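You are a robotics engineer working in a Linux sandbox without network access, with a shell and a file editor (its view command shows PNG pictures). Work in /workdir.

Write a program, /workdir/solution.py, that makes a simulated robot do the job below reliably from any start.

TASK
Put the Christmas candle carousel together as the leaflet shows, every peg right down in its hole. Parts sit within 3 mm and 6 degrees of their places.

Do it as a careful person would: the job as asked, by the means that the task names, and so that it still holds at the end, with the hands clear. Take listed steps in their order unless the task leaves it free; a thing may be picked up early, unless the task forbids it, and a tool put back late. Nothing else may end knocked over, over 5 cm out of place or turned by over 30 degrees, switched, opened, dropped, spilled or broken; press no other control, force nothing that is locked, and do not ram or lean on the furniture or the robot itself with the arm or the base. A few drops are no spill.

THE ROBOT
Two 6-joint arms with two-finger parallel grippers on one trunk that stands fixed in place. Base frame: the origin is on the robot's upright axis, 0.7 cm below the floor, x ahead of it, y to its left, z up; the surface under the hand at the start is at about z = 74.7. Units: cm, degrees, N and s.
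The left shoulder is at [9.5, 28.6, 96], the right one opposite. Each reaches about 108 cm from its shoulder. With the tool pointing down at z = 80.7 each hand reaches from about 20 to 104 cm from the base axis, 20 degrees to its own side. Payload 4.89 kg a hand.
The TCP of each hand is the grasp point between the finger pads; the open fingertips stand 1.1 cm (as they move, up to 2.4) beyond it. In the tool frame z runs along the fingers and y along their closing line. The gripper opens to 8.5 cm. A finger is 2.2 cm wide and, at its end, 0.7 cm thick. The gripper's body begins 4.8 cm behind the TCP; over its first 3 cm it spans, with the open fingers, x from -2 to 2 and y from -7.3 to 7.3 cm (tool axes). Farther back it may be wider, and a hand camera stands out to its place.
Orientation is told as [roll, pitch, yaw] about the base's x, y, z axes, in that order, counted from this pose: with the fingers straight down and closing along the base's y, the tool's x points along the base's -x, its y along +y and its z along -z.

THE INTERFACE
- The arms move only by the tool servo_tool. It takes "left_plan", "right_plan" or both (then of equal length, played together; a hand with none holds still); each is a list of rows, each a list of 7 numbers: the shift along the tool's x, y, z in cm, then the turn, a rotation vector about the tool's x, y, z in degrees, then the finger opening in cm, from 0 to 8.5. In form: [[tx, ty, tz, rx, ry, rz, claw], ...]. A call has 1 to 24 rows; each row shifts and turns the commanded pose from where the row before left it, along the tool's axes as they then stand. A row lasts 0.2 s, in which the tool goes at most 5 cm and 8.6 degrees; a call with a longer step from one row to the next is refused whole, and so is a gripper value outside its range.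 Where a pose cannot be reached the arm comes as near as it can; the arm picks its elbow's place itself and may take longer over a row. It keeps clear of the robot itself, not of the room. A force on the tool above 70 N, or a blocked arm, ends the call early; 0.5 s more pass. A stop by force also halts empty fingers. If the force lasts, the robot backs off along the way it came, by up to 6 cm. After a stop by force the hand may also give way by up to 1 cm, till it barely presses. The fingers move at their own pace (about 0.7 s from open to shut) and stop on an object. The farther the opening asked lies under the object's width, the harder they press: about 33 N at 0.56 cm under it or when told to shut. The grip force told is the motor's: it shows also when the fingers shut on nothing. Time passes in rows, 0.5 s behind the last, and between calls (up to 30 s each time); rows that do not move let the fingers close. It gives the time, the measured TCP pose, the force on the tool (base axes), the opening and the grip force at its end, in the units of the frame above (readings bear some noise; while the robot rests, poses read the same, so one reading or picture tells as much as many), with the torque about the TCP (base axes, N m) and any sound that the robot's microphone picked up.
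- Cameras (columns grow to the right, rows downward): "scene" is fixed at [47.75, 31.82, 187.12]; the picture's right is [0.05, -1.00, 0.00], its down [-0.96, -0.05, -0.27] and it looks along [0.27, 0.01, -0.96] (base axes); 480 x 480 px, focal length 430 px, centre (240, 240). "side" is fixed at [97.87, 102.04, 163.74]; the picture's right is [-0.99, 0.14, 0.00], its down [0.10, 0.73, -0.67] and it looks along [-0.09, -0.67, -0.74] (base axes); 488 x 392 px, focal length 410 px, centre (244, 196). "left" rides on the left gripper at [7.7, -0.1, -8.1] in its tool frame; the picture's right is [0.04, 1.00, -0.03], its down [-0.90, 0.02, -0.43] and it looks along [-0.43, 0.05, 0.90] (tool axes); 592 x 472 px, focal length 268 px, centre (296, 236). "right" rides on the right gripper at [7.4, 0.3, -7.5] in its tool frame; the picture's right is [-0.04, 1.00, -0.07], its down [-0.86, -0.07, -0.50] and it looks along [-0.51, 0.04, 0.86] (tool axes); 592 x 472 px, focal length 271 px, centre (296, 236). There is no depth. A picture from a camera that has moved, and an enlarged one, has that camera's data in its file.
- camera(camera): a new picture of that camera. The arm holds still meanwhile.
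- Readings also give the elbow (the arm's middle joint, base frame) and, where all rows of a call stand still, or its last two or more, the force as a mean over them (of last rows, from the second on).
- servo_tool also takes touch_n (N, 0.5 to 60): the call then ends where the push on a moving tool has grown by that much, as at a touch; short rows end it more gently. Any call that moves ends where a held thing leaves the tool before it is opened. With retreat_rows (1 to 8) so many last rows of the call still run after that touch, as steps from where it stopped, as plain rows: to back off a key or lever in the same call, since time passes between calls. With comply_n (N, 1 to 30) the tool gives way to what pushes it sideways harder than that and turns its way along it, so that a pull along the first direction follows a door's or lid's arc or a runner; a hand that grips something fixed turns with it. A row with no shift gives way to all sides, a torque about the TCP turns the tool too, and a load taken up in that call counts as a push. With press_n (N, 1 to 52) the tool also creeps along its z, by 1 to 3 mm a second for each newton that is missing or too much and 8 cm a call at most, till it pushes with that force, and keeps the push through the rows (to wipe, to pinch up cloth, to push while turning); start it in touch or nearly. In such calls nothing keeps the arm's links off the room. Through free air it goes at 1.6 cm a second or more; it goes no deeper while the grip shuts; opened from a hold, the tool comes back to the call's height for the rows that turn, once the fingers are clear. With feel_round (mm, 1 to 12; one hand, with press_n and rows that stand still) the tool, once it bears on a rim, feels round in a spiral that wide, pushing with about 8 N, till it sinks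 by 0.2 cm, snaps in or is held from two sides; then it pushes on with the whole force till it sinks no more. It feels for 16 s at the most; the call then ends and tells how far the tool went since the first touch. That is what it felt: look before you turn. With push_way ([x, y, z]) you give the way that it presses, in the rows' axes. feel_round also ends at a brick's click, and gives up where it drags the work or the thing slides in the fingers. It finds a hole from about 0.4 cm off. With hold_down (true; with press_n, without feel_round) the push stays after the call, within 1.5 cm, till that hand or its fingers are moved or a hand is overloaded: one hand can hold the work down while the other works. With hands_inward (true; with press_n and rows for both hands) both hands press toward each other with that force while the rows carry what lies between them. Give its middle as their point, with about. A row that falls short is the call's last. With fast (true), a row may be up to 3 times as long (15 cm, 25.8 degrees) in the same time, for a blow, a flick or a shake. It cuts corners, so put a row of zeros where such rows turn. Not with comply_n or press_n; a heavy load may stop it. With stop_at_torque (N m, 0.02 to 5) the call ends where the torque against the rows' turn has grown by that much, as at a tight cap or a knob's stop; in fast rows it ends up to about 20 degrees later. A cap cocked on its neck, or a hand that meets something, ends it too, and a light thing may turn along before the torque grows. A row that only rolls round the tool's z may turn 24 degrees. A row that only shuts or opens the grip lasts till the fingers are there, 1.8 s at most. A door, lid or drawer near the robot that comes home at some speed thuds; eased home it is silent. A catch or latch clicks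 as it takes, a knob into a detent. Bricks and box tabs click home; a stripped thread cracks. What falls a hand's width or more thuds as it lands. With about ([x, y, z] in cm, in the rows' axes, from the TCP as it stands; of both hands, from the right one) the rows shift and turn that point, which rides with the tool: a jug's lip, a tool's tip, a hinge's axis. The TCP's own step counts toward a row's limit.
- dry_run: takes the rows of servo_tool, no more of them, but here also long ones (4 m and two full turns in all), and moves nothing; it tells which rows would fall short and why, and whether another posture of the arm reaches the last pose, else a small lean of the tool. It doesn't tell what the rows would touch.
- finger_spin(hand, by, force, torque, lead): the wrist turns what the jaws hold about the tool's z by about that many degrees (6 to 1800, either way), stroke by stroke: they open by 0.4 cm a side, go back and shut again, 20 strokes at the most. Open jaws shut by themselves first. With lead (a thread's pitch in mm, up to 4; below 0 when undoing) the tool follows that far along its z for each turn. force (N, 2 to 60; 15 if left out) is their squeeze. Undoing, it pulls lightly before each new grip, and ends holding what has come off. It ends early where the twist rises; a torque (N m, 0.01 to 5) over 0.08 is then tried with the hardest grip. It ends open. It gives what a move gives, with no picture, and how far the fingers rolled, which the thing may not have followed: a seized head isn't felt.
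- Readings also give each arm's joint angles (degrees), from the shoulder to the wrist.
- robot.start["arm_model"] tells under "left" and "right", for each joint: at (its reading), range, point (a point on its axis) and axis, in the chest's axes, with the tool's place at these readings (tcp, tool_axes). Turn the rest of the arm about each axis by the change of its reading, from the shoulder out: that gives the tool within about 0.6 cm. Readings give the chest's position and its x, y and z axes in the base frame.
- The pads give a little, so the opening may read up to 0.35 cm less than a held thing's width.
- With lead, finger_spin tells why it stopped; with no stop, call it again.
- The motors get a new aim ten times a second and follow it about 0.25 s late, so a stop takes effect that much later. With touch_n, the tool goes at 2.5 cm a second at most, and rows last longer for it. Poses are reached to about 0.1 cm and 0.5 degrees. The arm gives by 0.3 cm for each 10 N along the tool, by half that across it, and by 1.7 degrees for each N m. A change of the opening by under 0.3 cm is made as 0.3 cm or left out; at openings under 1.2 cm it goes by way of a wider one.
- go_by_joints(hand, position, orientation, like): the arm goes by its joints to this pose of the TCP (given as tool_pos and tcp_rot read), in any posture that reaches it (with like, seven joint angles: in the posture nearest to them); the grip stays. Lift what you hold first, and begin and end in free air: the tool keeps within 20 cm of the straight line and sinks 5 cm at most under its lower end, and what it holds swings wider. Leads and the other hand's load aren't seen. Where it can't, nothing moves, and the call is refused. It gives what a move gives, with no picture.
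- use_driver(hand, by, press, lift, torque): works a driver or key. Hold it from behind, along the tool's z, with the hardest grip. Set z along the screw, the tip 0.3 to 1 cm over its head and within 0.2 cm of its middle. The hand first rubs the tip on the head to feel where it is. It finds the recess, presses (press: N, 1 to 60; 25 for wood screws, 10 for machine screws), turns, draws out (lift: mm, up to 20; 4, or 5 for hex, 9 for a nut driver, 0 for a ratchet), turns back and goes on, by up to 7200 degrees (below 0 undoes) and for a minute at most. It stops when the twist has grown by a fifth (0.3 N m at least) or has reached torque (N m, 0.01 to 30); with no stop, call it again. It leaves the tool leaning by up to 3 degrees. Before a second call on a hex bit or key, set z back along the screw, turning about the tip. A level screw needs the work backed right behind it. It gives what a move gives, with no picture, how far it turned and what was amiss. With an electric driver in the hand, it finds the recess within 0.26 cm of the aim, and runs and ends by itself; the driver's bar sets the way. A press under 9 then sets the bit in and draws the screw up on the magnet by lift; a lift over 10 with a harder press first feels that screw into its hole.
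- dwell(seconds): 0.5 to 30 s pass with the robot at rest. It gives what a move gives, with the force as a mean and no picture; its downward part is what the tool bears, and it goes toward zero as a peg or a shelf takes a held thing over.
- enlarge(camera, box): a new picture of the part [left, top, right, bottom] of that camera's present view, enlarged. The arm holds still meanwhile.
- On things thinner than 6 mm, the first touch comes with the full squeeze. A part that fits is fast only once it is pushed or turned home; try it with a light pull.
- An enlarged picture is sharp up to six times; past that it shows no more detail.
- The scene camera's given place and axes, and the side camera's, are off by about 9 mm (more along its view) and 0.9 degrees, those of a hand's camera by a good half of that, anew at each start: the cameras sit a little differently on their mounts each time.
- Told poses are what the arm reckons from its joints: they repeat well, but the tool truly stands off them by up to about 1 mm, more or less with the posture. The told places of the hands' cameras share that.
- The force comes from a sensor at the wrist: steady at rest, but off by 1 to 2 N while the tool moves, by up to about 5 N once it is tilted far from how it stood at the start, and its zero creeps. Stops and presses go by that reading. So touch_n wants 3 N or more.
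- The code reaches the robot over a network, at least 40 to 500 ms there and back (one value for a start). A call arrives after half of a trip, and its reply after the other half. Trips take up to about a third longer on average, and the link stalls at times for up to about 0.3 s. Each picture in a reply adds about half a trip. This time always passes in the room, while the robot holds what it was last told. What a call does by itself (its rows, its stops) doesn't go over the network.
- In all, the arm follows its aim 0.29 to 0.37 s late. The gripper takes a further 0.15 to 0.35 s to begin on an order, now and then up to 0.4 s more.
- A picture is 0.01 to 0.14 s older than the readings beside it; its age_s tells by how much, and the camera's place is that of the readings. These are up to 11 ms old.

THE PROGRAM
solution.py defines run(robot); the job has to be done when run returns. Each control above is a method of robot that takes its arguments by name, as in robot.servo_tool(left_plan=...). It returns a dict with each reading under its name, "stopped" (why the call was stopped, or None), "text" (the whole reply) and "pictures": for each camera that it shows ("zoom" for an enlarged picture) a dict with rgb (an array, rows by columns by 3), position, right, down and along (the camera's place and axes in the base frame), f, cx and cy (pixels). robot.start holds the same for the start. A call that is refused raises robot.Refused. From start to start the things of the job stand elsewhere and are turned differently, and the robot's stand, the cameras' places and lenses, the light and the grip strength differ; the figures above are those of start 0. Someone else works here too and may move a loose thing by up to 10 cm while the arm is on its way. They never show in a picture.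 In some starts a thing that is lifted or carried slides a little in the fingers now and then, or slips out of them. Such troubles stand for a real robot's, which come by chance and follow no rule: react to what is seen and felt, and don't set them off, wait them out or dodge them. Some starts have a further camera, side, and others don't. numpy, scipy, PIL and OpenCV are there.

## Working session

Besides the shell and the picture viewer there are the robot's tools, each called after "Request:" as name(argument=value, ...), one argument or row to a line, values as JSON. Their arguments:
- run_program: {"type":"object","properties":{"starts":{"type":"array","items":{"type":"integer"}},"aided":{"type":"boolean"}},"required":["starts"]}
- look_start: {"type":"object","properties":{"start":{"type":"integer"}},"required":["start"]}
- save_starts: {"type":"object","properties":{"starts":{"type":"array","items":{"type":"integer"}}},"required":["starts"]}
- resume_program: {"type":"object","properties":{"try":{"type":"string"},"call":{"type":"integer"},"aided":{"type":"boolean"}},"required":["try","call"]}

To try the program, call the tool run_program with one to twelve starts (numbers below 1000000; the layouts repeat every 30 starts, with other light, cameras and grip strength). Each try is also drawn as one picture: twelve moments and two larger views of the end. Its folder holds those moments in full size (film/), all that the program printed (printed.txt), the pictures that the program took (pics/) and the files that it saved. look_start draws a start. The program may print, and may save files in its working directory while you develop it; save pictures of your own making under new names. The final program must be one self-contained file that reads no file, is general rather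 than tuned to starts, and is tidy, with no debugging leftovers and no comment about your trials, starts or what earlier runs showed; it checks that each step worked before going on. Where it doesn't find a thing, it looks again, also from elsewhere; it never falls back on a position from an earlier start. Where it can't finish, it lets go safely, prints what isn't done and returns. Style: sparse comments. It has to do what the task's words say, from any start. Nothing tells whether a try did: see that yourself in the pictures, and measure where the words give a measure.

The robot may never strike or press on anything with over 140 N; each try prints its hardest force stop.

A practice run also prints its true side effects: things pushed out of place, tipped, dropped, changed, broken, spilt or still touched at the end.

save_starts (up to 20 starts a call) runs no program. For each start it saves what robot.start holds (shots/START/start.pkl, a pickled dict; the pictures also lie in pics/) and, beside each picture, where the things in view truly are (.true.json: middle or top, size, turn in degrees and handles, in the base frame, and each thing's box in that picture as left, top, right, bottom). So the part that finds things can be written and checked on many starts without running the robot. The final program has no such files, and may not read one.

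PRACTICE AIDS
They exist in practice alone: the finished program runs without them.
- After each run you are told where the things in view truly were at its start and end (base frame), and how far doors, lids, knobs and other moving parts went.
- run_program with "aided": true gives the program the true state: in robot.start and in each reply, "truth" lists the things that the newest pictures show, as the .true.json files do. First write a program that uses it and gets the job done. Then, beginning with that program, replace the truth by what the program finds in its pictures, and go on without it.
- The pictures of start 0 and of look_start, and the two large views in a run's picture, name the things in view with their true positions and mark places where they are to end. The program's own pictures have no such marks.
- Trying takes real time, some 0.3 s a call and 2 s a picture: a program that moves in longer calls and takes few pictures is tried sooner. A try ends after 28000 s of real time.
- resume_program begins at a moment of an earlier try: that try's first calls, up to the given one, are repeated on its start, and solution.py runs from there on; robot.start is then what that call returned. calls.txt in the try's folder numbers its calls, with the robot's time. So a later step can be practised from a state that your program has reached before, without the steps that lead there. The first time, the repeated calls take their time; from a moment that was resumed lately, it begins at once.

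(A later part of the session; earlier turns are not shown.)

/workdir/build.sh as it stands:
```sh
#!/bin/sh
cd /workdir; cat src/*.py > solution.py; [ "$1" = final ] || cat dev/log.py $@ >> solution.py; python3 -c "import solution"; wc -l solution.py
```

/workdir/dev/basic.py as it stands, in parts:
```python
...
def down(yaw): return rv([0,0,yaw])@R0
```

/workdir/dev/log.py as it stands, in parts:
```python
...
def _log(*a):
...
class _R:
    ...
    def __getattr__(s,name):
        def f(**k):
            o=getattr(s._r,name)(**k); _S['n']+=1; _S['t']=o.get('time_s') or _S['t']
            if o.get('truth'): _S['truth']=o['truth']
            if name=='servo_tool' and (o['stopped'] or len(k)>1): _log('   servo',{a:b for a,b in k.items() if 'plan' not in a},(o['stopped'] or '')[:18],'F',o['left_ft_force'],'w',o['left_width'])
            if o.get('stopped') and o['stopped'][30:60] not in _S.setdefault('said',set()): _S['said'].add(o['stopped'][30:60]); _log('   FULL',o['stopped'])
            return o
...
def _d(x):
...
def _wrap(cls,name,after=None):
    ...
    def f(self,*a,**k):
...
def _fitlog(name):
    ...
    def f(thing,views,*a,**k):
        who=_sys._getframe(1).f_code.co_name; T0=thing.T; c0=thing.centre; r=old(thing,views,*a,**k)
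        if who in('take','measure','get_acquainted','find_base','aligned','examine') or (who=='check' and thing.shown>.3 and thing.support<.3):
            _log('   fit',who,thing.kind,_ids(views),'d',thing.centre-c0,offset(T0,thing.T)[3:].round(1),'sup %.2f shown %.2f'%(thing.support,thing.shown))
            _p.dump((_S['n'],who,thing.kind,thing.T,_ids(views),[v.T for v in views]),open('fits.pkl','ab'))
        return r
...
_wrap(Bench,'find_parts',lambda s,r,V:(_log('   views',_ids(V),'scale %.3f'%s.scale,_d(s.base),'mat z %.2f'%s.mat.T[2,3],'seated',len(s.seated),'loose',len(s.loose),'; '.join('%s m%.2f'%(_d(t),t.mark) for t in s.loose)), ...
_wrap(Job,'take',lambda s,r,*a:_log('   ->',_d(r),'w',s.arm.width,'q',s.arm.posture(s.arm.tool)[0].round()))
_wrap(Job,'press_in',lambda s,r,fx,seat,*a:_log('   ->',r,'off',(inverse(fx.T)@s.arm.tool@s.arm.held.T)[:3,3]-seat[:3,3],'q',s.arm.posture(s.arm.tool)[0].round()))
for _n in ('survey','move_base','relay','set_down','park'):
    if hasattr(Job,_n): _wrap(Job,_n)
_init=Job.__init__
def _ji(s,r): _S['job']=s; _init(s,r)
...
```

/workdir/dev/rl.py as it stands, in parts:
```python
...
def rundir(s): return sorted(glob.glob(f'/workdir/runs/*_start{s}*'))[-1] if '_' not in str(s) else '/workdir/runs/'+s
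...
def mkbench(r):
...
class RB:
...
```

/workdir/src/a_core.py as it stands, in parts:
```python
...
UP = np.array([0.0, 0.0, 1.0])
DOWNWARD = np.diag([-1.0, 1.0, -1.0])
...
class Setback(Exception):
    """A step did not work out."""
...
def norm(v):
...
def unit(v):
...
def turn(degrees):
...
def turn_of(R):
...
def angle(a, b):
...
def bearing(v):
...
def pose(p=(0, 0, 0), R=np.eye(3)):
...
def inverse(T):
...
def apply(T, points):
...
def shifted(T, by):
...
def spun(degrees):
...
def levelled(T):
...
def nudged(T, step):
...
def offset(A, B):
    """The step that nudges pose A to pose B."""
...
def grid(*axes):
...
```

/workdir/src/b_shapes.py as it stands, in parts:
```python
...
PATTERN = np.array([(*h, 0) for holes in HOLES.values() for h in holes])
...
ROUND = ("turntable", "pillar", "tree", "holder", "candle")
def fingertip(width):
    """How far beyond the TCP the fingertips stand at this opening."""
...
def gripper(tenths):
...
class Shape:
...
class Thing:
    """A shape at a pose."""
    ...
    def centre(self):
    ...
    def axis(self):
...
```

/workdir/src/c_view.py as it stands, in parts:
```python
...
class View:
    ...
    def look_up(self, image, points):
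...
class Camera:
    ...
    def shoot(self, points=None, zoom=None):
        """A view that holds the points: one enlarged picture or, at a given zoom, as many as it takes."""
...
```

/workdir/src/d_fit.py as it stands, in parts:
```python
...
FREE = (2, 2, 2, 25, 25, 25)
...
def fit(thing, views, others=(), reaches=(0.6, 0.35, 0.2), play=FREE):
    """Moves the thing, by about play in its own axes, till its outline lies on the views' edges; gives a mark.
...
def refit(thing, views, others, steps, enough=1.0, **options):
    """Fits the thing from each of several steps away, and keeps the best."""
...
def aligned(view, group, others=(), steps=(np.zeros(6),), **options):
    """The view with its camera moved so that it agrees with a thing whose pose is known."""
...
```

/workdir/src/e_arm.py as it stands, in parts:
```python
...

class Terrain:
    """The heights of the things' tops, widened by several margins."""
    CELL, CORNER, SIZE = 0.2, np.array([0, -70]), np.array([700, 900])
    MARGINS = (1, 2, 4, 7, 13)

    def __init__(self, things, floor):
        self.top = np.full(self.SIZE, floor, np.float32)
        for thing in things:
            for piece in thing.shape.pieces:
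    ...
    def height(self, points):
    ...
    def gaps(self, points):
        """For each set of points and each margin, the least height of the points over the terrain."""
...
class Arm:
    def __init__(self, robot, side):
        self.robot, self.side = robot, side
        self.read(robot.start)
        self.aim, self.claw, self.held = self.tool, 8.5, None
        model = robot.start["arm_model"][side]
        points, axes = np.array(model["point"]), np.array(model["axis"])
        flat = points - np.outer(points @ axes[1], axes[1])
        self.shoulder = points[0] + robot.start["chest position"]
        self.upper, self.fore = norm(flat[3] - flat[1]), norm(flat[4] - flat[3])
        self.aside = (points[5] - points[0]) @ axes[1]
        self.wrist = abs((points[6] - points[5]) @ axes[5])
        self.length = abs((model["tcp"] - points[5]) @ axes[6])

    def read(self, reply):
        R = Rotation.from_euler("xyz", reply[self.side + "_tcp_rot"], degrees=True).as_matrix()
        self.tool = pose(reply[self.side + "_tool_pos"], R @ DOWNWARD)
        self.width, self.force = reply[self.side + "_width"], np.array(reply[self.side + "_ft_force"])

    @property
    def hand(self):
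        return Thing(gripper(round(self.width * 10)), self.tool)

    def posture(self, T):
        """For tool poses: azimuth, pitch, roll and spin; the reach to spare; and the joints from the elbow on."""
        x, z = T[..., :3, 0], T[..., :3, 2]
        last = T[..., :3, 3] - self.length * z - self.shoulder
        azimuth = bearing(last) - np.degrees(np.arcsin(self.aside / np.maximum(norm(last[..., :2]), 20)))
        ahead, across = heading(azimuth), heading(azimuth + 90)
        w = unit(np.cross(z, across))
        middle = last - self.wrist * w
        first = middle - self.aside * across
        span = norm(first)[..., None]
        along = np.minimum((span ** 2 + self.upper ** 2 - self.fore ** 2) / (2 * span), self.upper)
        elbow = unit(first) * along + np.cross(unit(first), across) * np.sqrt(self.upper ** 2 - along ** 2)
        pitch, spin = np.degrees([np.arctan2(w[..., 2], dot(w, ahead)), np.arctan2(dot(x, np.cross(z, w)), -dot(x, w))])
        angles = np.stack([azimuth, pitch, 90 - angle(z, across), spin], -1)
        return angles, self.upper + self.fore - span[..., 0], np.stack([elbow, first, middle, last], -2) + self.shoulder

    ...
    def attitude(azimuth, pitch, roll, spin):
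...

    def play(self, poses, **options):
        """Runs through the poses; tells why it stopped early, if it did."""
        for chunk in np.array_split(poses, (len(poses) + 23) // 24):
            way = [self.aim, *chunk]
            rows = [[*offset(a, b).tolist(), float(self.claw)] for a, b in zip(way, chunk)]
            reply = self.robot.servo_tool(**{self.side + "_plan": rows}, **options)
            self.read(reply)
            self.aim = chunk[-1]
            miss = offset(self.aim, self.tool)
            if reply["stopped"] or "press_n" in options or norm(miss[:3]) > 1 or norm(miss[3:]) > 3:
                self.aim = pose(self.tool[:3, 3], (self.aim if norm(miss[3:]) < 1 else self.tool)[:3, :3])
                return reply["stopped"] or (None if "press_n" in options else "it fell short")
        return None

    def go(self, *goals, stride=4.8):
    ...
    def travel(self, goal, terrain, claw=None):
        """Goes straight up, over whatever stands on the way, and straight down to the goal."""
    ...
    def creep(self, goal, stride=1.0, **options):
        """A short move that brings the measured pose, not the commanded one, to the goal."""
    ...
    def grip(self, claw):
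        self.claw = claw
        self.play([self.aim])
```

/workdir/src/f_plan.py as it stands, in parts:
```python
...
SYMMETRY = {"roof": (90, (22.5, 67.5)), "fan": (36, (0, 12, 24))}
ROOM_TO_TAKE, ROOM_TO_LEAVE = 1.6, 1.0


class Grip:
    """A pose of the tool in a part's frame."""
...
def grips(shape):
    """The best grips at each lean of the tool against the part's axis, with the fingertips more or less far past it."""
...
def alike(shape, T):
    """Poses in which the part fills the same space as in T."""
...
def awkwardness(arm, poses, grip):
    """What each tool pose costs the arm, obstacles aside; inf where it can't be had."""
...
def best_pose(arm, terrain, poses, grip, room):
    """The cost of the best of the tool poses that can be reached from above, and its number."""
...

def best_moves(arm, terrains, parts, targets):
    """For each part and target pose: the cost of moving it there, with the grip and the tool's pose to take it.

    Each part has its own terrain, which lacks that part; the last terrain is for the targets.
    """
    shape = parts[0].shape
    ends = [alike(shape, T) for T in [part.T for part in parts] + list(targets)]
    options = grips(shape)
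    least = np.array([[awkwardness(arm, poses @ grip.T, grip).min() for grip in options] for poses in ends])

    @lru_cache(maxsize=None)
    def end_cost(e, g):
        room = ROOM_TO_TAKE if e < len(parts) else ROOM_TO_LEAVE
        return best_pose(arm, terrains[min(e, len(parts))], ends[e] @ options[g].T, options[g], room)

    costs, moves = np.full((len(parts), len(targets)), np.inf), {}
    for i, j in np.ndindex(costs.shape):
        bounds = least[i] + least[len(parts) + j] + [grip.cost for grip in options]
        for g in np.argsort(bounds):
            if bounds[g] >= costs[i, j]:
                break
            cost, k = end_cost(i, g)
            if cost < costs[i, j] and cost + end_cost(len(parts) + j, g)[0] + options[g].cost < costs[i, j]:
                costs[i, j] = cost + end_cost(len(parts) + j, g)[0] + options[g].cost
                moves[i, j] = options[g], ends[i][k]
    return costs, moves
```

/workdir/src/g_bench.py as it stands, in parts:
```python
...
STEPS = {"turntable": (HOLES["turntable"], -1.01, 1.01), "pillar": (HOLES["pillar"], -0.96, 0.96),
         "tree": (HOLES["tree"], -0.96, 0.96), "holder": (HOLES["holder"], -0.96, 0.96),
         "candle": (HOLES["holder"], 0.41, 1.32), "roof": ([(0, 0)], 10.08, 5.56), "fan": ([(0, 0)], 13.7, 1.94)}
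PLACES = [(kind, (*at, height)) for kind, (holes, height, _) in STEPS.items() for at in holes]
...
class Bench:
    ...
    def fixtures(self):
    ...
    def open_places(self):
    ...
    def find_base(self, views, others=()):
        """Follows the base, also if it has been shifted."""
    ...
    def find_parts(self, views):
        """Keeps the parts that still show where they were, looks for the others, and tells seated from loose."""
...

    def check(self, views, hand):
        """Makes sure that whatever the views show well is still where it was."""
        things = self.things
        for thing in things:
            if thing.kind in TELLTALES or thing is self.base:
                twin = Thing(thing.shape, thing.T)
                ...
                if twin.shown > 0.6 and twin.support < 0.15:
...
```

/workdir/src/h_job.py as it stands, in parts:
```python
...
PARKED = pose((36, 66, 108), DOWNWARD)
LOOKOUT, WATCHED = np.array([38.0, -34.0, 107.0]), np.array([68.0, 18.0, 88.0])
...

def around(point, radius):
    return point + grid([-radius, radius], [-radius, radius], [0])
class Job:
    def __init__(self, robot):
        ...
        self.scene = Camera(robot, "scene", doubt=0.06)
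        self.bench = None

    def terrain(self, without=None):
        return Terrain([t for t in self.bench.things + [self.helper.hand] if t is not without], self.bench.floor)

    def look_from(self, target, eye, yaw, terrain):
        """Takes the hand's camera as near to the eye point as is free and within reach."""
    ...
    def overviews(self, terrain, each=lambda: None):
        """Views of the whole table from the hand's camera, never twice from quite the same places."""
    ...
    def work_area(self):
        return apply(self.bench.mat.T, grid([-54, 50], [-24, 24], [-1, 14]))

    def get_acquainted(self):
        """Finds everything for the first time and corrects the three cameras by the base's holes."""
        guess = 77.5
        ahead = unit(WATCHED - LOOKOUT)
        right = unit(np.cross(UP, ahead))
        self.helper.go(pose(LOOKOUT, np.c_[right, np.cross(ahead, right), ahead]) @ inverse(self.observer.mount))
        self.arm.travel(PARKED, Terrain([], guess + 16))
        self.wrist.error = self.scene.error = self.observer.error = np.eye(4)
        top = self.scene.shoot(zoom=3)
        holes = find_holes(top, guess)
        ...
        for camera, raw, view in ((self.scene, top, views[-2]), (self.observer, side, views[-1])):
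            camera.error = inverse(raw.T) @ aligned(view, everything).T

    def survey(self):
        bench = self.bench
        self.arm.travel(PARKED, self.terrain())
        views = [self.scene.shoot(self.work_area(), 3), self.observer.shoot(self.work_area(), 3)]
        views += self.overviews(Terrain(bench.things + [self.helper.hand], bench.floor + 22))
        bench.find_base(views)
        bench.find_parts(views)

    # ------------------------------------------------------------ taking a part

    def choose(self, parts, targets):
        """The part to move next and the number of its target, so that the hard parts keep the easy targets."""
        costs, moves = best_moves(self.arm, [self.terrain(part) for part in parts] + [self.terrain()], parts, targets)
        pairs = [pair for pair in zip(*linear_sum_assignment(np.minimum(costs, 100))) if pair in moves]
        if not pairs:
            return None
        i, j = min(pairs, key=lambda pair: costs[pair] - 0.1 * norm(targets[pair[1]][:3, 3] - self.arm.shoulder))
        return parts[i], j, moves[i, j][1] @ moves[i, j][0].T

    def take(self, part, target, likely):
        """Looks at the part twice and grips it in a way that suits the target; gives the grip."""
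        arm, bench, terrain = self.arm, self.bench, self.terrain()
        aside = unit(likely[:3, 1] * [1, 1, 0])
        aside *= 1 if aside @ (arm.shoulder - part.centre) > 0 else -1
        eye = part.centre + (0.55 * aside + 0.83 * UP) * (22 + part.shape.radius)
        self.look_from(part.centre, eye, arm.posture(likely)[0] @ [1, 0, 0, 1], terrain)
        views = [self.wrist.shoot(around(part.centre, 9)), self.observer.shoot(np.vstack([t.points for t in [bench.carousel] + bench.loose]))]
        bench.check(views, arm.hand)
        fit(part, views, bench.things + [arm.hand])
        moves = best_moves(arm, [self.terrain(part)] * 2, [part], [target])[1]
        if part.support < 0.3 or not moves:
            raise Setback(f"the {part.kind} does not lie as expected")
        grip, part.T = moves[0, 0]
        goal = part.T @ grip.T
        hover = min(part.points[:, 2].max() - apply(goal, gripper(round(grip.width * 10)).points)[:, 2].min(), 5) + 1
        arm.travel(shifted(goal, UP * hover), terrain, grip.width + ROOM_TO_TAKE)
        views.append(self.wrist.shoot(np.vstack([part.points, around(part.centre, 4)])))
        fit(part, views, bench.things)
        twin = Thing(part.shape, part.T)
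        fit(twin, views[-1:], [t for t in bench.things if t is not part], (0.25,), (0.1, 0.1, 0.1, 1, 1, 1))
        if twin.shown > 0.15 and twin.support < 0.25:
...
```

```bash
cd /workdir && python3 - <<'E'
p='src/f_plan.py'; s=open(p).read()
i=s.index('def best_moves')
s=s[:i]+'''def best_moves(arm, shape, sources, targets):
    """For each source and target, both a pose and its terrain: the cost of that move, the grip and the pose it refers to."""
    sites, options = sources + targets, grips(shape)
    ends = [alike(shape, T) for T, _ in sites]
    least = np.array([[awkwardness(arm, poses @ grip.T, grip).min() for grip in options] for poses in ends])

    @lru_cache(maxsize=None)
    def end_cost(e, g):
        room = ROOM_TO_TAKE if e < len(sources) else ROOM_TO_LEAVE
        return best_pose(arm, sites[e][1], ends[e] @ options[g].T, options[g], room)

    costs, moves = np.full((len(sources), len(targets)), np.inf), {}
    for i, j in np.ndindex(costs.shape):
        bounds = least[i] + least[len(sources) + j] + [grip.cost for grip in options]
        for g in np.argsort(bounds):
            if bounds[g] >= costs[i, j]:
                break
            cost, k = end_cost(i, g)
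            if cost < costs[i, j] and cost + end_cost(len(sources) + j, g)[0] + options[g].cost < costs[i, j]:
                costs[i, j] = cost + end_cost(len(sources) + j, g)[0] + options[g].cost
                moves[i, j] = options[g], ends[i][k]
    return costs, moves


'''
open(p,'w').write(s)

p='src/e_arm.py'; s=open(p).read()
s=s.replace('''        self.aim, self.claw, self.held = self.tool, 8.5, None
''','''        self.aim, self.claw = self.tool, 8.5
        self.held = self.origin = None
''')
i=s.index('    def play('); j=s.index('    def go(')
s=s[:i]+'''    def play(self, poses, restarts=2, **options):
        """Runs through the poses; tells why it stopped early, if it did."""
        chunk = np.array_split(poses, (len(poses) + 23) // 24)[0]
        rows = [[*offset(a, b).tolist(), float(self.claw)] for a, b in zip([self.aim, *chunk], chunk)]
        reply = self.robot.servo_tool(**{self.side + "_plan": rows}, **options)
        self.read(reply)
        miss = offset(chunk[-1], self.tool)
        why = reply["stopped"] or ("it fell short" if norm(miss[:3]) > 1 or norm(miss[3:]) > 3 else None)
        self.aim = pose(self.tool[:3, 3], (chunk[-1] if norm(miss[3:]) < 1 else self.tool)[:3, :3]) if why else chunk[-1]
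        if self.held and self.width < self.claw + 0.2:
            kind, self.held = self.held.kind, None
            raise Setback(f"the {kind} has slipped out of the fingers")
        if why and "left the tool" in why and restarts:
            return self.play(poses[np.argmin([norm(offset(self.tool, T)) for T in chunk]):], restarts - 1, **options)
        return why if why or len(chunk) == len(poses) else self.play(poses[len(chunk):], **options)

'''+s[j:]
s=s.replace('''        self.play([self.aim])
''','''        self.play([self.aim])

    def seize(self, part, width, slack=0.0):
        """Shuts the fingers on a part that should be that wide."""
        self.grip(max(width - 0.8, 0))
        if not 0.95 * width - 0.3 < self.width < 1.05 * width + 0.2 + slack:
            self.grip(min(max(width, self.width) + ROOM_TO_LEAVE, 8.5))
            raise Setback(f"the fingers missed the {part.kind}")
        self.held, self.origin = Thing(part.shape, inverse(self.tool) @ part.T), part.T

    def let_go(self):
        part, self.held = self.load, None
        self.grip(min(self.width + ROOM_TO_LEAVE, 8.5))
        return part
''')
s=s.replace('''    def posture(self''','''    @property
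    def load(self):
        return Thing(self.held.shape, self.tool @ self.held.T)

    def posture(self''')
s=s.replace('''class Terrain:''','''ROOM_TO_TAKE, ROOM_TO_LEAVE = 1.6, 1.0


class Terrain:''')
open(p,'w').write(s)
p='src/f_plan.py'; s=open(p).read(); s=s.replace('ROOM_TO_TAKE, ROOM_TO_LEAVE = 1.6, 1.0\n',''); open(p,'w').write(s)

p='src/g_bench.py'; s=open(p).read()
s=s.replace('''    def check(self''','''    def on_base(self, part):
        return abs(apply(inverse(self.base.T), part.points)[:, :2]).max(1).min() < 8.2 * self.scale

    def free_spots(self, top, avoid=()):
        """Points on the mat and the bare table, and the room round each."""
        plan = grid(np.arange(-64, 64, 0.5), np.arange(-32, 32, 0.5), [-1.15])
        points = apply(self.mat.T, plan)
        tints = unit(top.look_up(cv2.medianBlur(top.rgb, 9), points))
        points[:, 2] = Terrain([*self.things, *avoid], self.floor).height(points)
        low = (points[:, 2] < self.floor + 0.05) & (top.look_up(top.valid, points) > 0)
        table = low & (norm(tints - np.median(tints[low & (abs(plan[:, :2]) < (46, 17)).all(1)], 0)) < 0.07)
        mat = abs(points[:, 2] - self.mat.T[2, 3]) < 0.05
        return points, sum(ndimage.distance_transform_edt(np.pad(level.reshape(256, 128), 1), 0.5) for level in (table, mat))[1:-1, 1:-1].ravel()

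    def check(self''')
open(p,'w').write(s)

p='src/h_job.py'; s=open(p).read()
i=s.index('    def survey(self)')
s=s[:i]
s=s.replace('''HOPS = ''','''# For a change of grip: the spot over the mat, and how far up each part the right hand's fingers come and its width there.
STATION = (-34, 3, 31)
FEET = {"turntable": (0.85, 0.93), "pillar": (2.1, 1.5), "tree": (0.82, 0.76), "holder": (0.82, 0.76), "candle": (2, 1.34)}
HOPS = ''')
s=s.replace('''        self.bench = None

''','''        ahead = unit(WATCHED - LOOKOUT)
        right = unit(np.cross(UP, ahead))
        self.lookout = pose(LOOKOUT, np.c_[right, np.cross(ahead, right), ahead]) @ inverse(self.observer.mount)
        self.bench = self.top = None

''',1)
s=s.replace('''        ahead = unit(WATCHED - LOOKOUT)
        right = unit(np.cross(UP, ahead))
        self.helper.go(pose(LOOKOUT, np.c_[right, np.cross(ahead, right), ahead]) @ inverse(self.observer.mount))
''','''        self.helper.go(self.lookout)
''')
s=s.replace('''            camera.error = inverse(raw.T) @ aligned(view, everything).T
''','''            camera.error = inverse(raw.T) @ aligned(view, everything).T
        self.top = views[-2]
''')
s=s.replace('''    def terrain(self, without=None):
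        return Terrain([t for t in self.bench.things + [self.helper.hand] if t is not without], self.bench.floor)''','''    def terrain(self, *without):
        return Terrain([t for t in self.bench.things + [self.helper.hand] if t not in without], self.bench.floor)''')
s=s.replace("grid([-54, 50], [-24, 24], [-1, 14])","grid([-58, 50], [-28, 24], [-1, 14])")
s+='''    def survey(self):
        bench = self.bench
        self.arm.travel(PARKED, self.terrain())
        self.top = self.scene.shoot(self.work_area(), 3)
        views = [self.top, self.observer.shoot(self.work_area(), 3)]
        views += self.overviews(Terrain(bench.things + [self.helper.hand], bench.floor + 22))
        bench.find_base(views)
        bench.find_parts(views)

    # ------------------------------------------------------------ taking a part and putting it down

    def plan_grip(self, part, target):
        """The grip that suits both the part and the target; the part's pose is turned to the one the grip refers to."""
        source = part.T, self.terrain(part)
        moves = best_moves(self.arm, part.shape, [source], [target or source])[1]
        if not moves:
            raise Setback(f"the {part.kind} can't be gripped as it lies")
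        grip, part.T = moves[0, 0]
        return grip

    def examine(self, part, tool):
        """Finds the part anew from the side of the fingers that are to take it; gives the views."""
        arm, bench = self.arm, self.bench
        aside = unit(tool[:3, 1] * [1, 1, 0])
        aside *= 1 if aside @ (arm.shoulder - part.centre) > 0 else -1
        eye = part.centre + (0.55 * aside + 0.83 * UP) * (22 + part.shape.radius)
        self.look_from(part.centre, eye, arm.posture(tool)[0] @ [1, 0, 0, 1], self.terrain())
        everything = np.vstack([t.points for t in [bench.carousel] + bench.loose])
        views = [self.wrist.shoot(np.vstack([part.points, around(part.centre, 9)])), self.observer.shoot(everything)]
        fit(part, views, bench.things + [arm.hand])
        bench.check(views, arm.hand)
        if part.support < 0.3:
            raise Setback(f"the {part.kind} does not lie as expected")
        return views

    def take(self, part, target=None):
        """Looks at the part twice and grips it."""
        arm, bench = self.arm, self.bench
        grip = self.plan_grip(part, target)
        views = self.examine(part, part.T @ grip.T)
        grip = self.plan_grip(part, target)
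        goal = part.T @ grip.T
        hover = min(part.points[:, 2].max() - apply(goal, gripper(round(grip.width * 10)).points)[:, 2].min(), 5) + 1
        arm.travel(shifted(goal, UP * hover), self.terrain(), grip.width + ROOM_TO_TAKE)
        views.append(self.wrist.shoot(np.vstack([part.points, around(part.centre, 4)])))
        fit(part, views, bench.things)
        twin = Thing(part.shape, part.T)
        fit(twin, views[-1:], [t for t in bench.things if t is not part], (0.25,), (0.1, 0.1, 0.1, 1, 1, 1))
        if twin.shown > 0.15 and twin.support < 0.25:
            raise Setback(f"the {part.kind} is no longer where it was")
        goal = part.T @ grip.T
        arm.creep(shifted(goal, UP * (hover - 0.4)))
        grip.cost += 1.5
        if arm.creep(goal, 0.5, touch_n=6):
            if arm.tool[2, 3] > goal[2, 3] + 0.4:
                raise Setback("the fingers met something")
            arm.creep(shifted(arm.tool, UP * 0.15))
        arm.seize(part, grip.width)
        grip.cost -= 1.5
        bench.loose.remove(part)

    def set_down(self, arm, avoid=()):
        """Puts the held part on a free spot the way it lay before, or else back where it was."""
        part = Thing(arm.held.shape, arm.origin)
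        foot = np.r_[part.centre[:2], part.points[:, 2].min()]
        spots, room = self.bench.free_spots(self.top, avoid)
        room -= norm((part.points - foot)[:, :2]).max()
        worth = np.minimum(room, 5) - 0.2 * np.maximum(abs(norm((spots - self.arm.shoulder)[:, :2]) - 68), 12)
        best = np.argsort(-worth - 100 * (room > 0.5))[:min((room > 0.5).sum(), 1200):40]
        poses = [pose(spot) @ spun(a) @ shifted(part.T, -foot) for spot in spots[best] for a in range(0, 360, 45)]
        terrain = Terrain(self.bench.things, self.bench.floor)
        goal = easiest(arm, terrain, shifted(np.reshape(poses, (-1, 4, 4)), UP * 0.1), ROOM_TO_TAKE)
        goal = (part.T if goal is None else goal) @ inverse(arm.held.T)
        arm.travel(shifted(goal, UP * 2), terrain)
        arm.creep(shifted(goal, -UP), 0.3, touch_n=4)
        self.bench.loose.append(arm.let_go())

    def park(self, part, avoid=()):
        former = Thing(part.shape, part.T)
        self.take(part)
        self.set_down(self.arm, [former, *avoid])

    def find_held(self, views, others):
        """Finds the held part in the fingers anew, also if it has slid."""
        arm, part = self.arm, self.arm.load
        slides = [offset(part.T @ pose(part.shape.centre), nudged(arm.tool, step) @ arm.held.T @ pose(part.shape.centre))
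                  for step in grid([0, -0.6, 0.6], [0], [0, 0.7, -0.7], [0], [0, -10, 10], [0])]
        refit(part, views, others + [arm.hand], slides, 0.6, play=(0.5, 0.1, 0.5, 0.7, 10, 1) if part.kind in ROUND else FREE)
        if part.support < 0.2:
            raise Setback(f"the {part.kind} is not seen in the fingers")
        arm.held.T = inverse(arm.tool) @ part.T

    # ------------------------------------------------------------ changing the grip

    def station(self, kind, back):
        """Where a part is held for a change of grip, and the right hand that far back from holding it."""
        point = apply(self.bench.mat.T, STATION)
        reach, width = np.multiply(FEET[kind], self.bench.scale)
        place = pose(point, Arm.attitude(bearing(point - self.helper.shoulder), 110, 0, 0))
        return place, Thing(gripper(round((width + ROOM_TO_TAKE) * 10)), place @ pose(UP * (reach - fingertip(width) - back)))

    def station_site(self, kind):
        place, hand = self.station(kind, 1.5)
        return place, Terrain(self.bench.things + [hand], self.bench.floor)

    def regrip(self, target):
        """Gives the held part to the right hand, foot first, and takes it back in a way that suits the target."""
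        arm, helper, kind = self.arm, self.helper, self.arm.held.kind
        place, terrain = self.station_site(kind)
        place = easiest(arm, terrain, alike(arm.held.shape, place), ROOM_TO_LEAVE)
        if place is None:
            raise Setback(f"the {kind} can't be handed over as it is held")
        width, way = FEET[kind][1] * self.bench.scale, self.station(kind, 0)[0][:3, 2]
        arm.travel(shifted(place @ inverse(arm.held.T), way * 10), self.terrain())
        helper.claw = width + ROOM_TO_TAKE
        helper.go(self.station(kind, 8)[1].T, self.station(kind, 4)[1].T)
        arm.go(place @ inverse(arm.held.T))
        shown = np.vstack([arm.load.points, around(arm.load.centre, 5)])
        self.find_held([self.wrist.shoot(shown), self.observer.shoot(shown)], [helper.hand])
        arm.creep(place @ inverse(arm.held.T))
        if helper.creep(self.station(kind, 0)[1].T, 0.4, touch_n=5):
            helper.creep(shifted(helper.tool, -way * 0.2))
        helper.seize(arm.load, width, 0.6)
        helper.origin = pose(place[:3, 3], DOWNWARD)
        part = arm.let_go()
        self.bench.loose.append(part)
        self.take(part, target)
        helper.let_go()
        self.recall_helper()

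    def recall_helper(self):
        helper = self.helper
        if norm(offset(helper.aim, self.lookout)) > 0.1:
            helper.go(helper.aim @ pose(-UP * (8 if helper.aim[2, 2] > -0.9 else 20)), self.lookout)

    # ------------------------------------------------------------ putting a part in

    def measure(self, seat):
        """Finds the carousel and the held part anew."""
        arm, bench = self.arm, self.bench
        carousel, part = bench.carousel, arm.load
        shown = np.vstack([part.points, around(apply(bench.base.T, seat[:3, 3] * [1, 1, 0]), 7)])
        near, side = self.wrist.shoot(shown), self.observer.shoot(shown)
        fit(carousel, [near], bench.loose + [part], play=(0.3, 0.3, 0.04, 0, 0, 1))
        if carousel.shown > 0.03 and carousel.support < 0.3:
            return bench.find_base([self.observer.shoot(self.work_area(), 3), self.wrist.shoot()], [part, arm.hand])
        bench.base.T = carousel.T
        side = aligned(side, carousel, bench.loose + [part, arm.hand], reaches=(0.4, 0.2), play=(0.15, 0.15, 0.15, 0, 0, 0))
        self.find_held([near, side], bench.loose + [carousel])

    def tool_over(self, seat, shift):
        return self.bench.base.T @ shifted(seat, shift) @ inverse(self.arm.held.T)

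    def line_up(self, seat, height):
        """Brings the held part to that height over its seat; gives the seat as turned to suit the hand, or None."""
        arm, base = self.arm, self.bench.base
        for _ in range(5):
            terrain = self.terrain()
            turned = easiest(arm, terrain, alike(arm.held.shape, shifted(base.T @ seat, UP * 0.15)), ROOM_TO_LEAVE)
            if turned is None:
                break
            turned = inverse(base.T) @ shifted(turned, -UP * 0.15)
            arm.travel(self.tool_over(turned, UP * height), terrain)
            self.measure(seat)
            miss = offset(arm.tool, self.tool_over(turned, UP * height))
            if norm(miss[:3]) < 0.6 and norm(miss[3:]) < 5:
                return turned
        return None

    def press_in(self, seat, depth, hops):
        """Lowers the held part till it stops, at each hop in turn; tells whether it went right down."""
        arm = self.arm

        def lower(hop, force):
            arm.creep(self.tool_over(seat, hop - UP * (0.3 + 0.03 * force)), 0.25, touch_n=force)
            return (inverse(self.bench.base.T) @ arm.load.T)[2, 3] - seat[2, 3]

        left = depth
        for hop in hops:
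            arm.creep(self.tool_over(seat, hop + UP * (left + 0.4)))
            left = lower(hop, 6)
            if 0.2 < left < min(depth, 1.3) - 0.4:
                left = lower(hop, 20)
            if left < 0.25:
                return True
        return False

    def put_in(self, place):
        arm, bench, kind = self.arm, self.bench, place[0]
        seat, depth = bench.seat(place), STEPS[kind][2] * bench.scale
        for hops in (HOPS[:1], HOPS, HOPS):
            turned = self.line_up(seat, depth + 1.3)
            if turned is None and kind in FEET:
                self.regrip((bench.base.T @ seat, self.terrain()))
            elif turned is None:
                break
            elif self.press_in(turned, depth, hops):
                bench.seated[place] = turned
                return arm.let_go()
            else:
                arm.creep(self.tool_over(turned, UP * (depth + 1.3)))
        raise Setback(f"the {kind} does not go in")

    def add_part(self):
        """Puts in a part of the first open step, so that the hard parts keep the easy places."""
        bench = self.bench
        kind = bench.open_places[0][0]
        strays = [part for part in bench.loose if bench.on_base(part)]
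        parts = [part for part in strays or bench.loose if part.kind == kind]
        if len(parts) < len(strays):
            return self.park(max(strays, key=lambda part: part.centre[2]))
        if not parts:
            raise Setback(f"a {kind} is not found")
        places, terrain = [place for place in bench.open_places if place[0] == kind], self.terrain(*strays)
        targets = [(bench.base.T @ bench.seat(place), terrain) for place in places]
        station = [self.station_site(kind)] if kind in FEET else []
        costs = best_moves(self.arm, bench.shapes[kind], [(p.T, self.terrain(p)) for p in parts] + station, targets + station)[0]
        direct = costs[:len(parts), :len(places)]
        costs = np.minimum(direct, costs[:-1, -1:] + costs[-1:, :-1]) if station else direct
        pairs = [pair for pair in zip(*linear_sum_assignment(np.minimum(costs, 100))) if np.isfinite(costs[pair])]
        if not pairs:
            raise Setback(f"no {kind} can be gripped")
        i, j = min(pairs, key=lambda pair: costs[pair] - 0.1 * norm(targets[pair[1]][0][:3, 3] - self.arm.shoulder))
        if costs[i, j] < direct[i, j]:
            self.take(parts[i], station[0])
            self.regrip(targets[j])
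        else:
            self.take(parts[i], targets[j])
        self.put_in(places[j])

    # ------------------------------------------------------------ bringing the base within reach

    def misplacement(self, T):
        """How far the holes of a base at that pose lie beyond easy reach and beyond the mat."""
        holes = apply(T, PATTERN * self.bench.scale)
        far = norm((holes - self.arm.shoulder)[:, :2]).max() - 86.5
        overhang = abs(apply(inverse(self.bench.mat.T), holes)[:, 1]).max() - 12 * self.bench.scale
        return np.hypot(max(far, 0), max(overhang, 0))

    def pushing_pose(self, side, terrain):
        """The best pose for the open fingers behind the base's edge that lies along -x of that frame, or None."""
        fingertips = gripper(85).pieces[0].points
        poses = []
        for half_turn, lean, gap, depth in grid([0, 180], range(-55, 56, 5), [1, 1.8], [1.1, 0.55]):
            R = turn([0, lean, 0]) @ turn(UP * half_turn) @ DOWNWARD
            corners = fingertips[fingertips[:, 2] > 0] @ R.T
            poses.append(side @ pose([-9.47 * self.bench.scale - gap - corners[:, 0].max(), 0, -depth - corners[:, 2].min()], R))
        for options in (poses[::2], poses[1::2]):
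            cost, k = best_pose(self.arm, terrain, np.array(options), Grip(np.eye(4), 8.5, 0, 0), 0)
            if np.isfinite(cost):
                return options[k]
        return None

    def move_base(self):
        """Pushes the base by one edge, if that brings it to a clearly better place; tells whether it did anything."""
        arm, bench, base = self.arm, self.bench, self.bench.base
        rise = UP * (bench.mat.T[2, 3] + 1.92 * bench.scale - base.T[2, 3])
        mat, fixed = Terrain([bench.mat], bench.floor), self.terrain(*bench.loose)
        least, plan = self.misplacement(base.T) - 1.3, None
        for side in [base.T @ spun(a) for a in range(0, 360, 90) if least > 0]:
            tool = self.pushing_pose(side, fixed)
            for distance in range(1, 18 if tool is not None else 0):
                there = shifted(levelled(side), rise) @ pose([distance, 0, 0])
                if mat.gaps(apply(there, base.shape.skin))[1] < -0.3:
                    break
                if self.misplacement(there) + 0.05 * distance < least:
                    least, plan = self.misplacement(there) + 0.05 * distance, (side, tool, distance, there)
        if not plan:
            return False
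        side, tool, distance, there = plan
        lane = Thing(Shape("lane", [("red", grid([-8, distance + 11.5], [-10.3, 10.3], [0, 1]))]), levelled(side))
        body = arm.body(tool[None], 8.5)[0]
        for part in bench.loose:
            if Terrain([lane], 0).height(part.points).any() or Terrain([part], 0).gaps(body)[2] < 0.3:
                self.park(part, [lane, Thing(gripper(85), tool)])
                return True
        fingers = apply(inverse(side) @ tool, gripper(85).skin)
        slack = -8.93 * bench.scale - fingers[fingers[:, 2] < 0, 0].max()
        end = there @ pose([slack, 0, 0]) @ inverse(side) @ tool
        arm.travel(shifted(tool, UP * 2.5), self.terrain(), 8.5)
        if arm.creep(tool, 0.5, touch_n=6) or arm.creep(pose(end[:3, 3], tool[:3, :3]), 0.5, touch_n=18):
            raise Setback("the base can't be pushed")
        arm.creep(shifted(arm.tool, -there[:3, 0]))
        base.T = there @ inverse(side) @ base.T
        self.survey()
        return True

    # ------------------------------------------------------------ the whole

    def free_hands(self):
        if self.helper.held and self.arm.held:
            self.helper.let_go()
        if self.helper.held:
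            self.bench.loose.pop()
            self.arm.travel(PARKED, self.terrain())
            self.set_down(self.helper)
        self.recall_helper()
        if self.arm.held:
            self.set_down(self.arm)

    def advance(self):
        """Looks at everything, then builds on till the roof is due or all is in; tells whether all was seen done."""
        if self.top:
            self.free_hands()
            self.survey()
        else:
            self.get_acquainted()
        bench = self.bench
        if not bench.open_places:
            return True
        for _ in range(8):
            if not self.move_base():
                break
        for _ in range(len(PLACES) + 4):
            self.add_part()
            if not bench.open_places or bench.open_places[0][0] == "roof":
                break
        return False


def run(robot):
    job, done = Job(robot), False
    record, patience = 0, PATIENCE
    while patience and not done:
        try:
            done = job.advance()
        except (Setback, robot.Refused) as setback:
            print("Looking again:", setback)
        seated = len(job.bench.seated) if job.top else 0
        record, patience = max(record, seated), PATIENCE if seated > record else patience - 1
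    try:
        if job.top:
            job.free_hands()
            job.arm.travel(PARKED, job.terrain())
    except (Setback, robot.Refused) as setback:
        print("The hands are not clear:", setback)
    missing = [kind for kind, _ in (job.bench.open_places if job.top else PLACES)]
    print("The carousel is complete." if done else "Not done: " + (", ".join(missing) or "the last check"))
'''
s=s.replace('''def around(''','''PATIENCE = 6


def around(''').replace('''* 0.22]


PATIENCE''','''* 0.22]
PATIENCE''')
open(p,'w').write(s)
p='src/f_plan.py'; s=open(p).read()
s=s.replace('''def best_moves''','''def easiest(arm, terrain, poses, room):
    """Of the poses for the held part, the one that is easiest to bring about, or None."""
    grip = Grip(inverse(arm.held.T), arm.width, 0, 0)
    cost, k = best_pose(arm, terrain, poses @ grip.T, grip, room) if len(poses) else (np.inf, 0)
    return poses[k] if np.isfinite(cost) else None


def best_moves''')
open(p,'w').write(s)

p='dev/log.py'; s=open(p).read()
s=s.replace("'examine')","'examine','find_held')")
s=s.replace("""_wrap(Job,'take',lambda s,r,*a:_log('   ->',_d(r),'w',s.arm.width,""","""_wrap(Job,'take',lambda s,r,*a:_log('   -> lean %.0f'%angle(s.arm.held.T[:3,2],-UP),'w',s.arm.width,""")
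s=s.replace("lambda s,r,fx,seat,*a:_log('   ->',r,'off',(inverse(fx.T)","lambda s,r,seat,*a:_log('   ->',r,'off',(inverse(s.bench.base.T)")
s=s.replace("'relay'","'regrip'")
s=s.replace("'F',o['left_ft_force'],'w',o['left_width'])","'F',o[list(k)[0][:-4]+'ft_force'],'w',o[list(k)[0][:-4]+'width'])")
s=s.replace("_init=Job.__init__","_wrap(Arm,'seize',lambda s,r,*a:_log('   ',s.side,'w',s.width,'F',s.force))\n_init=Job.__init__")
open(p,'w').write(s)
E
cat > dev/x_order.py <<'E'

PLACES[:]=[p for k in ORDER for p in PLACES if p[0]==k]
PATIENCE=2
E
cat > dev/t9.py <<'E'
from rl import *
d=rundir(105); rb=RB(d)
for l in map(int,sys.argv[1:]):
    j=Job(rb); b=j.bench=mkbench(pickle.load(open(f'/workdir/dev/lay{l}.pkl','rb'))); j.helper.tool=j.lookout
    print('layout',l,'misplacement %.1f'%j.misplacement(b.base.T))
    if j.misplacement(b.base.T)>2 and l!=20: b.base.T=b.mat.T@pose([0,-3,1.95])
    if l==20: b.base.T=b.mat.T@pose([-4,7,1.95])
    for kind in STEPS:
        t0=time.time(); parts=[p for p in b.loose if p.kind==kind]; places=[p for p in PLACES if p[0]==kind]; ter=j.terrain()
        st=[j.station_site(kind)] if kind in FEET else []
        c,m=best_moves(j.arm,b.shapes[kind],[(p.T,j.terrain(p)) for p in parts]+st,[(b.base.T@b.seat(p),ter) for p in places]+st)
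        for i,row in enumerate(c):
            if row[:len(places)].max()>4.5 or kind=='fan': print('  ',kind,'t%.0f'%angle(parts[i].axis,UP) if i<len(parts) else 'station',' '.join('%.1f(%.0f)'%(x,angle(m[i,k][0].T[:3,2],-UP) if (i,k) in m else 0) for k,x in enumerate(row)),'%.1fs'%(time.time()-t0))
        b.loose=[p for p in b.loose if p.kind!=kind]
        for p in places: b.seated[p]=b.seat(p)
E
python3 dev/t9.py 0 15 16 20 27 13 2 22
```

```text
layout 0 misplacement 0.0
   tree t100 inf(0) inf(0) inf(0) inf(0) 1.4(90) 2.8s
   holder t106 inf(0) inf(0) inf(0) inf(0) 2.0(100) 2.3s
   fan t1 2.5(30) 0.4s
layout 15 misplacement 0.0
   tree t99 inf(0) inf(0) inf(0) inf(0) 1.4(90) 2.9s
   tree t78 inf(0) inf(0) inf(0) inf(0) 1.2(75) 2.9s
   holder station 5.0(10) 3.7(30) 3.4(30) 3.6(30) 1.6(65) 2.4s
   fan t2 2.4(30) 0.5s
layout 16 misplacement 0.0
   turntable t101 inf(0) inf(0) 1.1s
   holder station 3.8(30) 3.5(30) 3.6(30) 5.2(5) 1.7(60) 2.4s
   fan t0 4.4(45) 0.4s
layout 20 misplacement 18.1
   pillar station 4.7(70) 4.7(70) 4.7(70) 5.6(70) 0.5(75) 3.4s
   tree t0 0.9(10) 3.5(25) 12.0(30) 1.9(5) 4.3(35) 5.3s
   tree t1 0.9(10) 3.4(30) 11.6(30) 1.9(5) 3.3(50) 5.3s
   tree t0 0.9(10) 3.4(30) 11.8(30) 2.1(5) 3.6(45) 5.3s
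   tree t1 4.2(25) 4.6(25) 13.3(20) 12.1(5) 7.0(45) 5.3s
   tree station 3.9(50) 4.3(50) 13.3(35) inf(0) 1.2(75) 5.3s
   holder t1 inf(0) inf(0) inf(0) inf(0) inf(0) 3.7s
   holder t1 inf(0) inf(0) inf(0) inf(0) inf(0) 3.7s
   holder station 4.1(55) 4.1(55) 5.0(35) 7.8(45) 1.6(65) 3.7s
   candle station 4.3(60) 4.0(60) 4.3(60) 5.2(60) 0.5(80) 2.5s
   fan t0 3.8(40) 0.4s
layout 27 misplacement 0.0
   tree t63 14.5(60) 7.7(75) 7.8(70) 14.9(60) 2.3(75) 3.0s
   tree t99 inf(0) inf(0) inf(0) inf(0) 1.3(90) 3.0s
   fan t0 2.7(30) 0.4s
layout 13 misplacement 0.0
   tree t109 10.2(75) inf(0) inf(0) inf(0) 5.4(90) 3.2s
   tree t100 5.5(65) 6.8(60) 14.9(60) 5.4(65) 1.3(85) 3.2s
   holder t107 inf(0) inf(0) inf(0) inf(0) 2.1(105) 2.5s
   holder station 3.3(40) 3.5(40) 4.7(10) 3.5(30) 1.5(65) 2.5s
   fan t1 3.6(40) 0.4s
layout 2 misplacement 4.4
   tree t63 inf(0) 7.1(60) inf(0) 16.9(60) 2.6(80) 3.2s
   holder station 3.5(30) 3.3(30) 3.5(30) 4.6(35) 1.5(65) 2.5s
   fan t1 2.4(30) 0.4s
layout 22 misplacement 0.0
   tree t64 inf(0) inf(0) inf(0) inf(0) inf(0) 3.2s
   holder station 4.6(15) 3.6(30) 3.4(40) 3.5(40) 1.5(65) 2.5s
   fan t1 3.6(40) 0.4s
```

```bash
cd /workdir && cat > dev/t7.py <<'E'
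from rl import *
d=rundir(105); j=Job(RB(d)); b=j.bench=mkbench(pickle.load(open(sys.argv[1] if '.' in sys.argv[1] else f'/workdir/dev/lay{sys.argv[1]}.pkl','rb'))); j.helper.tool=j.lookout; arm=j.arm
p=min([t for t in b.loose if t.kind==sys.argv[2]],key=lambda t:abs(angle(t.axis,UP)-float(sys.argv[3]))); sh=p.shape; M=inverse(b.mat.T)
print('mat pos',apply(M,p.centre),'axis',p.axis@b.mat.T[:3,:3],'L',norm(p.centre[:2]-(6,42)),'near',[(t.kind,apply(M,t.centre)) for t in b.things if t is not p and norm(t.centre-p.centre)<12])
S=[(p.T,j.terrain(p)),(p.T,Terrain(b.fixtures[:2],b.floor)),(p.T,Terrain([],b.floor))]+([j.station_site(p.kind)] if p.kind in FEET else [])
R={}
for g in grips(sh):
    lean=round(turn_of(g.T[:3,:3]@DOWNWARD)[1])
    c=[awkwardness(arm,alike(sh,p.T)@g.T,g).min()]+[best_pose(arm,t,alike(sh,P)@g.T,g,1.6)[0]+g.cost for P,t in S]
    if lean%10==0 or abs(lean)>130: R[lean,round(g.width,1)]=np.minimum(R.get((lean,round(g.width,1)),c),c)
for k,v in R.items():
    if v[0]<99: print(k[0],k[1],v)
E
python3 dev/t7.py 16 turntable 100;python3 dev/t7.py 22 tree 64
cat > dev/x_first.py <<'E'

def _adv(self):
    self.get_acquainted(); b=self.bench
    keep=[p for p in b.loose if angle(p.axis,UP)>58 and p.kind!='pillar']
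    for p in keep:
        place=[q for q in b.open_places if q[0]==p.kind][0]
        self.take(p,self.station_site(p.kind)); self.regrip((b.base.T@b.seat(place),self.terrain())); self.put_in(place)
    return True
Job.advance=_adv; PATIENCE=1
E
./build.sh dev/x_first.py
```

```text
mat pos [ 16.89 -25.57   0.62] axis [-0.06 -0.98 -0.19] L 104.77693898107113 near []
mat pos [-27.79  -1.17   1.84] axis [-0.02 -0.9   0.44] L 62.4859224950239 near [('candle', array([-37.9 ,  -3.46,   3.17])), ('candle', array([-23.97,  -3.48,   3.26])), ('candle', array([-29.44,  -1.18,   3.14])), ('candle', array([-16.94,  -5.89,   3.23])), ('holder', array([-28.24,   7.65,   1.12])), ('pillar', array([-23.95, -10.47,   6.44])), ('pillar', array([-36.37,  -8.19,   6.24]))]
-135 2.5 [4.16  inf  inf  inf  inf]
-130 2.5 [3.61  inf  inf  inf  inf]
-120 2.5 [2.61  inf  inf  inf  inf]
-110 2.5 [1.78  inf 3.4  1.89 3.52]
-100 2.5 [1.1   inf 2.75 1.21 1.23]
-90 2.5 [0.59  inf 2.49 0.89 1.  ]
-80 2.5 [0.24  inf 1.98 0.61 0.82]
-70 2.5 [0.06  inf 2.9  0.44 0.74]
-60 2.5 [0.03  inf 9.37 0.37 0.76]
-50 2.5 [0.17  inf 9.98 0.52 1.01]
-40 2.5 [ 0.47   inf 10.53  0.84  1.42]
-30 2.5 [0.93  inf 3.61 1.29 1.96]
-20 2.5 [1.56  inf 4.88 1.9  2.66]
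-10 2.5 [2.36  inf 4.44 2.45 3.31]
0 2.5 [3.31  inf  inf 3.31 4.25]
10 2.5 [2.98  inf  inf 4.53 3.81]
20 2.5 [2.17  inf 5.54 2.5  3.11]
30 2.5 [1.53  inf 4.25 1.89 2.37]
40 2.5 [ 1.05   inf 11.13  1.42  1.78]
50 2.5 [ 0.74   inf 10.56  1.09  1.32]
60 2.5 [0.59  inf 9.93 0.93 1.03]
70 2.5 [0.59  inf 3.44 0.98 0.97]
80 2.5 [0.77  inf 2.5  1.14 1.01]
90 2.5 [1.11  inf 3.01 1.41 1.16]
100 2.5 [1.62  inf 3.27 1.73 1.37]
110 2.5 [2.31  inf 3.92 2.42 2.08]
120 2.5 [3.17  inf 4.18 3.32 3.29]
130 2.5 [4.21  inf  inf  inf 4.43]
135 2.5 [ 4.8    inf   inf   inf 15.52]
1595 solution.py
```

Request:
run_program(
  starts=[60,73],
  aided=true,
)

```text
start 60: the program ran to its end; ended at 105 s after 66 calls; force stops 0; side effects: cc tree2 is still touched; picture: runs/012_start60/film.png
truly, at the start (base frame, cm): carousel fan middle [106.6, 59.1, 78.4], turned 116.0 degrees; carousel roof middle [80.4, 58.1, 76.9], turned -137.0 degrees; snowman turntable middle [88.9, 46.7, 84.5], turned -132.0 degrees; carousel base middle [79.9, 30.2, 76.9], turned -123.0 degrees; carousel pillar middle [75.4, 13.1, 82.3], turned -7.0 degrees; candle holder middle [71.0, 49.2, 76.1], turned 38.0 degrees; carousel candle middle [72.1, 16.0, 79.2], turned -83.0 degrees; wooden fir tree middle [56.0, 15.7, 79.1], turned -83.0 degrees; carousel pillar middle [70.8, 7.9, 82.3], turned -131.0 degrees; candle holder middle [42.0, 11.2, 77.3], turned -166.0 degrees; carousel candle middle [63.1, 13.2, 79.2], turned 53.0 degrees; wooden fir tree middle [57.9, -6.2, 79.1], turned 12.0 degrees; carousel pillar middle [64.8, 4.3, 82.1], turned 63.0 degrees; candle holder middle [68.7, 40.1, 77.3], turned 135.0 degrees; carousel candle middle [61.8, 4.7, 79.2], turned 158.0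 degrees; wooden fir tree middle [48.1, 26.9, 75.8], turned 13.0 degrees
truly, at the end (base frame, cm): carousel fan middle [106.6, 59.1, 78.4], turned 116.0 degrees; carousel roof middle [80.4, 58.1, 76.9], turned -137.0 degrees; snowman turntable middle [88.9, 46.7, 84.5], turned -132.0 degrees; carousel base middle [79.9, 30.2, 76.9], turned -123.0 degrees; carousel pillar middle [75.4, 13.1, 82.3], turned -7.0 degrees; candle holder middle [71.0, 49.2, 76.1], turned 38.0 degrees; carousel candle middle [72.1, 16.0, 79.2], turned -83.0 degrees; wooden fir tree middle [56.0, 15.7, 79.1], turned -83.0 degrees; carousel pillar middle [70.8, 7.9, 82.3], turned -131.0 degrees; candle holder middle [42.0, 11.2, 77.3], turned -166.0 degrees; carousel candle middle [63.1, 13.2, 79.2], turned 53.0 degrees; wooden fir tree middle [57.9, -6.2, 79.1], turned 12.0 degrees; carousel pillar middle [64.8, 4.3, 82.1], turned 63.0 degrees; candle holder middle [68.7, 40.1, 77.3], turned 135.0 degrees; carousel candle middle [61.8, 4.7, 79.2], turned 158.0 degrees; wooden fir tree middle [62.5, 18.2, 111.4], turned 17.0 degrees
Looking again: the arm stopped: it fell short
The hands are not clear: the arm stopped: it fell short
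Not done: turntable, pillar, pillar, pillar, pillar, tree, tree, tree, tree, holder, holder, holder, holder, candle, candle, candle, candle, roof, fan

start 73: the program ran to its end; ended at 89 s after 66 calls; force stops 0; side effects: cc tree1 is still touched; picture: runs/012_start73/film.png
truly, at the start (base frame, cm): carousel fan middle [109.1, 59.9, 78.3], turned -163.0 degrees; carousel roof middle [88.1, 56.2, 77.2], turned -14.0 degrees; snowman turntable middle [94.7, 41.8, 84.5], turned 103.0 degrees; carousel base middle [79.4, 32.7, 76.9], turned -133.0 degrees; carousel pillar middle [74.2, 14.3, 82.0], turned -116.0 degrees; candle holder middle [40.8, 21.2, 76.1], turned -114.0 degrees; carousel candle middle [67.6, 20.9, 79.1], turned -113.0 degrees; wooden fir tree middle [65.9, 23.8, 79.0], turned -146.0 degrees; carousel pillar middle [65.7, 12.4, 82.0], turned 167.0 degrees; candle holder middle [71.6, 44.3, 77.3], turned 167.0 degrees; carousel candle middle [62.8, 15.9, 79.1], turned 52.0 degrees; wooden fir tree middle [50.7, 30.8, 76.0], turned 43.0 degrees; carousel pillar middle [63.1, 6.2, 82.2], turned -70.0 degrees; candle holder middle [50.1, 16.8, 77.3], turned -83.0 degrees; carousel candle middle [55.7, 11.4, 79.1], turned 159.0 degrees; wooden fir tree middle [64.8, 39.0, 79.0], turned 168.0 degrees
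truly, at the end (base frame, cm): carousel fan middle [109.1, 59.9, 78.3], turned -163.0 degrees; carousel roof middle [88.1, 56.2, 77.2], turned -14.0 degrees; snowman turntable middle [94.7, 41.8, 84.5], turned 103.0 degrees; carousel base middle [79.4, 32.7, 76.9], turned -133.0 degrees; carousel pillar middle [74.2, 14.3, 82.0], turned -116.0 degrees; candle holder middle [40.8, 21.2, 76.1], turned -114.0 degrees; carousel candle middle [67.6, 20.9, 79.1], turned -113.0 degrees; wooden fir tree middle [65.9, 23.8, 79.0], turned -146.0 degrees; carousel pillar middle [65.7, 12.4, 82.0], turned 167.0 degrees; candle holder middle [71.6, 44.3, 77.3], turned 167.0 degrees; carousel candle middle [62.8, 15.9, 79.1], turned 52.0 degrees; wooden fir tree middle [58.8, 22.4, 111.5], turned -35.0 degrees; carousel pillar middle [63.1, 6.2, 82.2], turned -70.0 degrees; candle holder middle [50.1, 16.8, 77.3], turned -83.0 degrees; carousel candle middle [55.7, 11.4, 79.1], turned 159.0 degrees; wooden fir tree middle [64.8, 39.0, 79.0], turned 168.0 degrees
Looking again: the arm stopped: it fell short
The hands are not clear: the arm stopped: it fell short
Not done: turntable, pillar, pillar, pillar, pillar, tree, tree, tree, tree, holder, holder, holder, holder, candle, candle, candle, candle, roof, fan
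```

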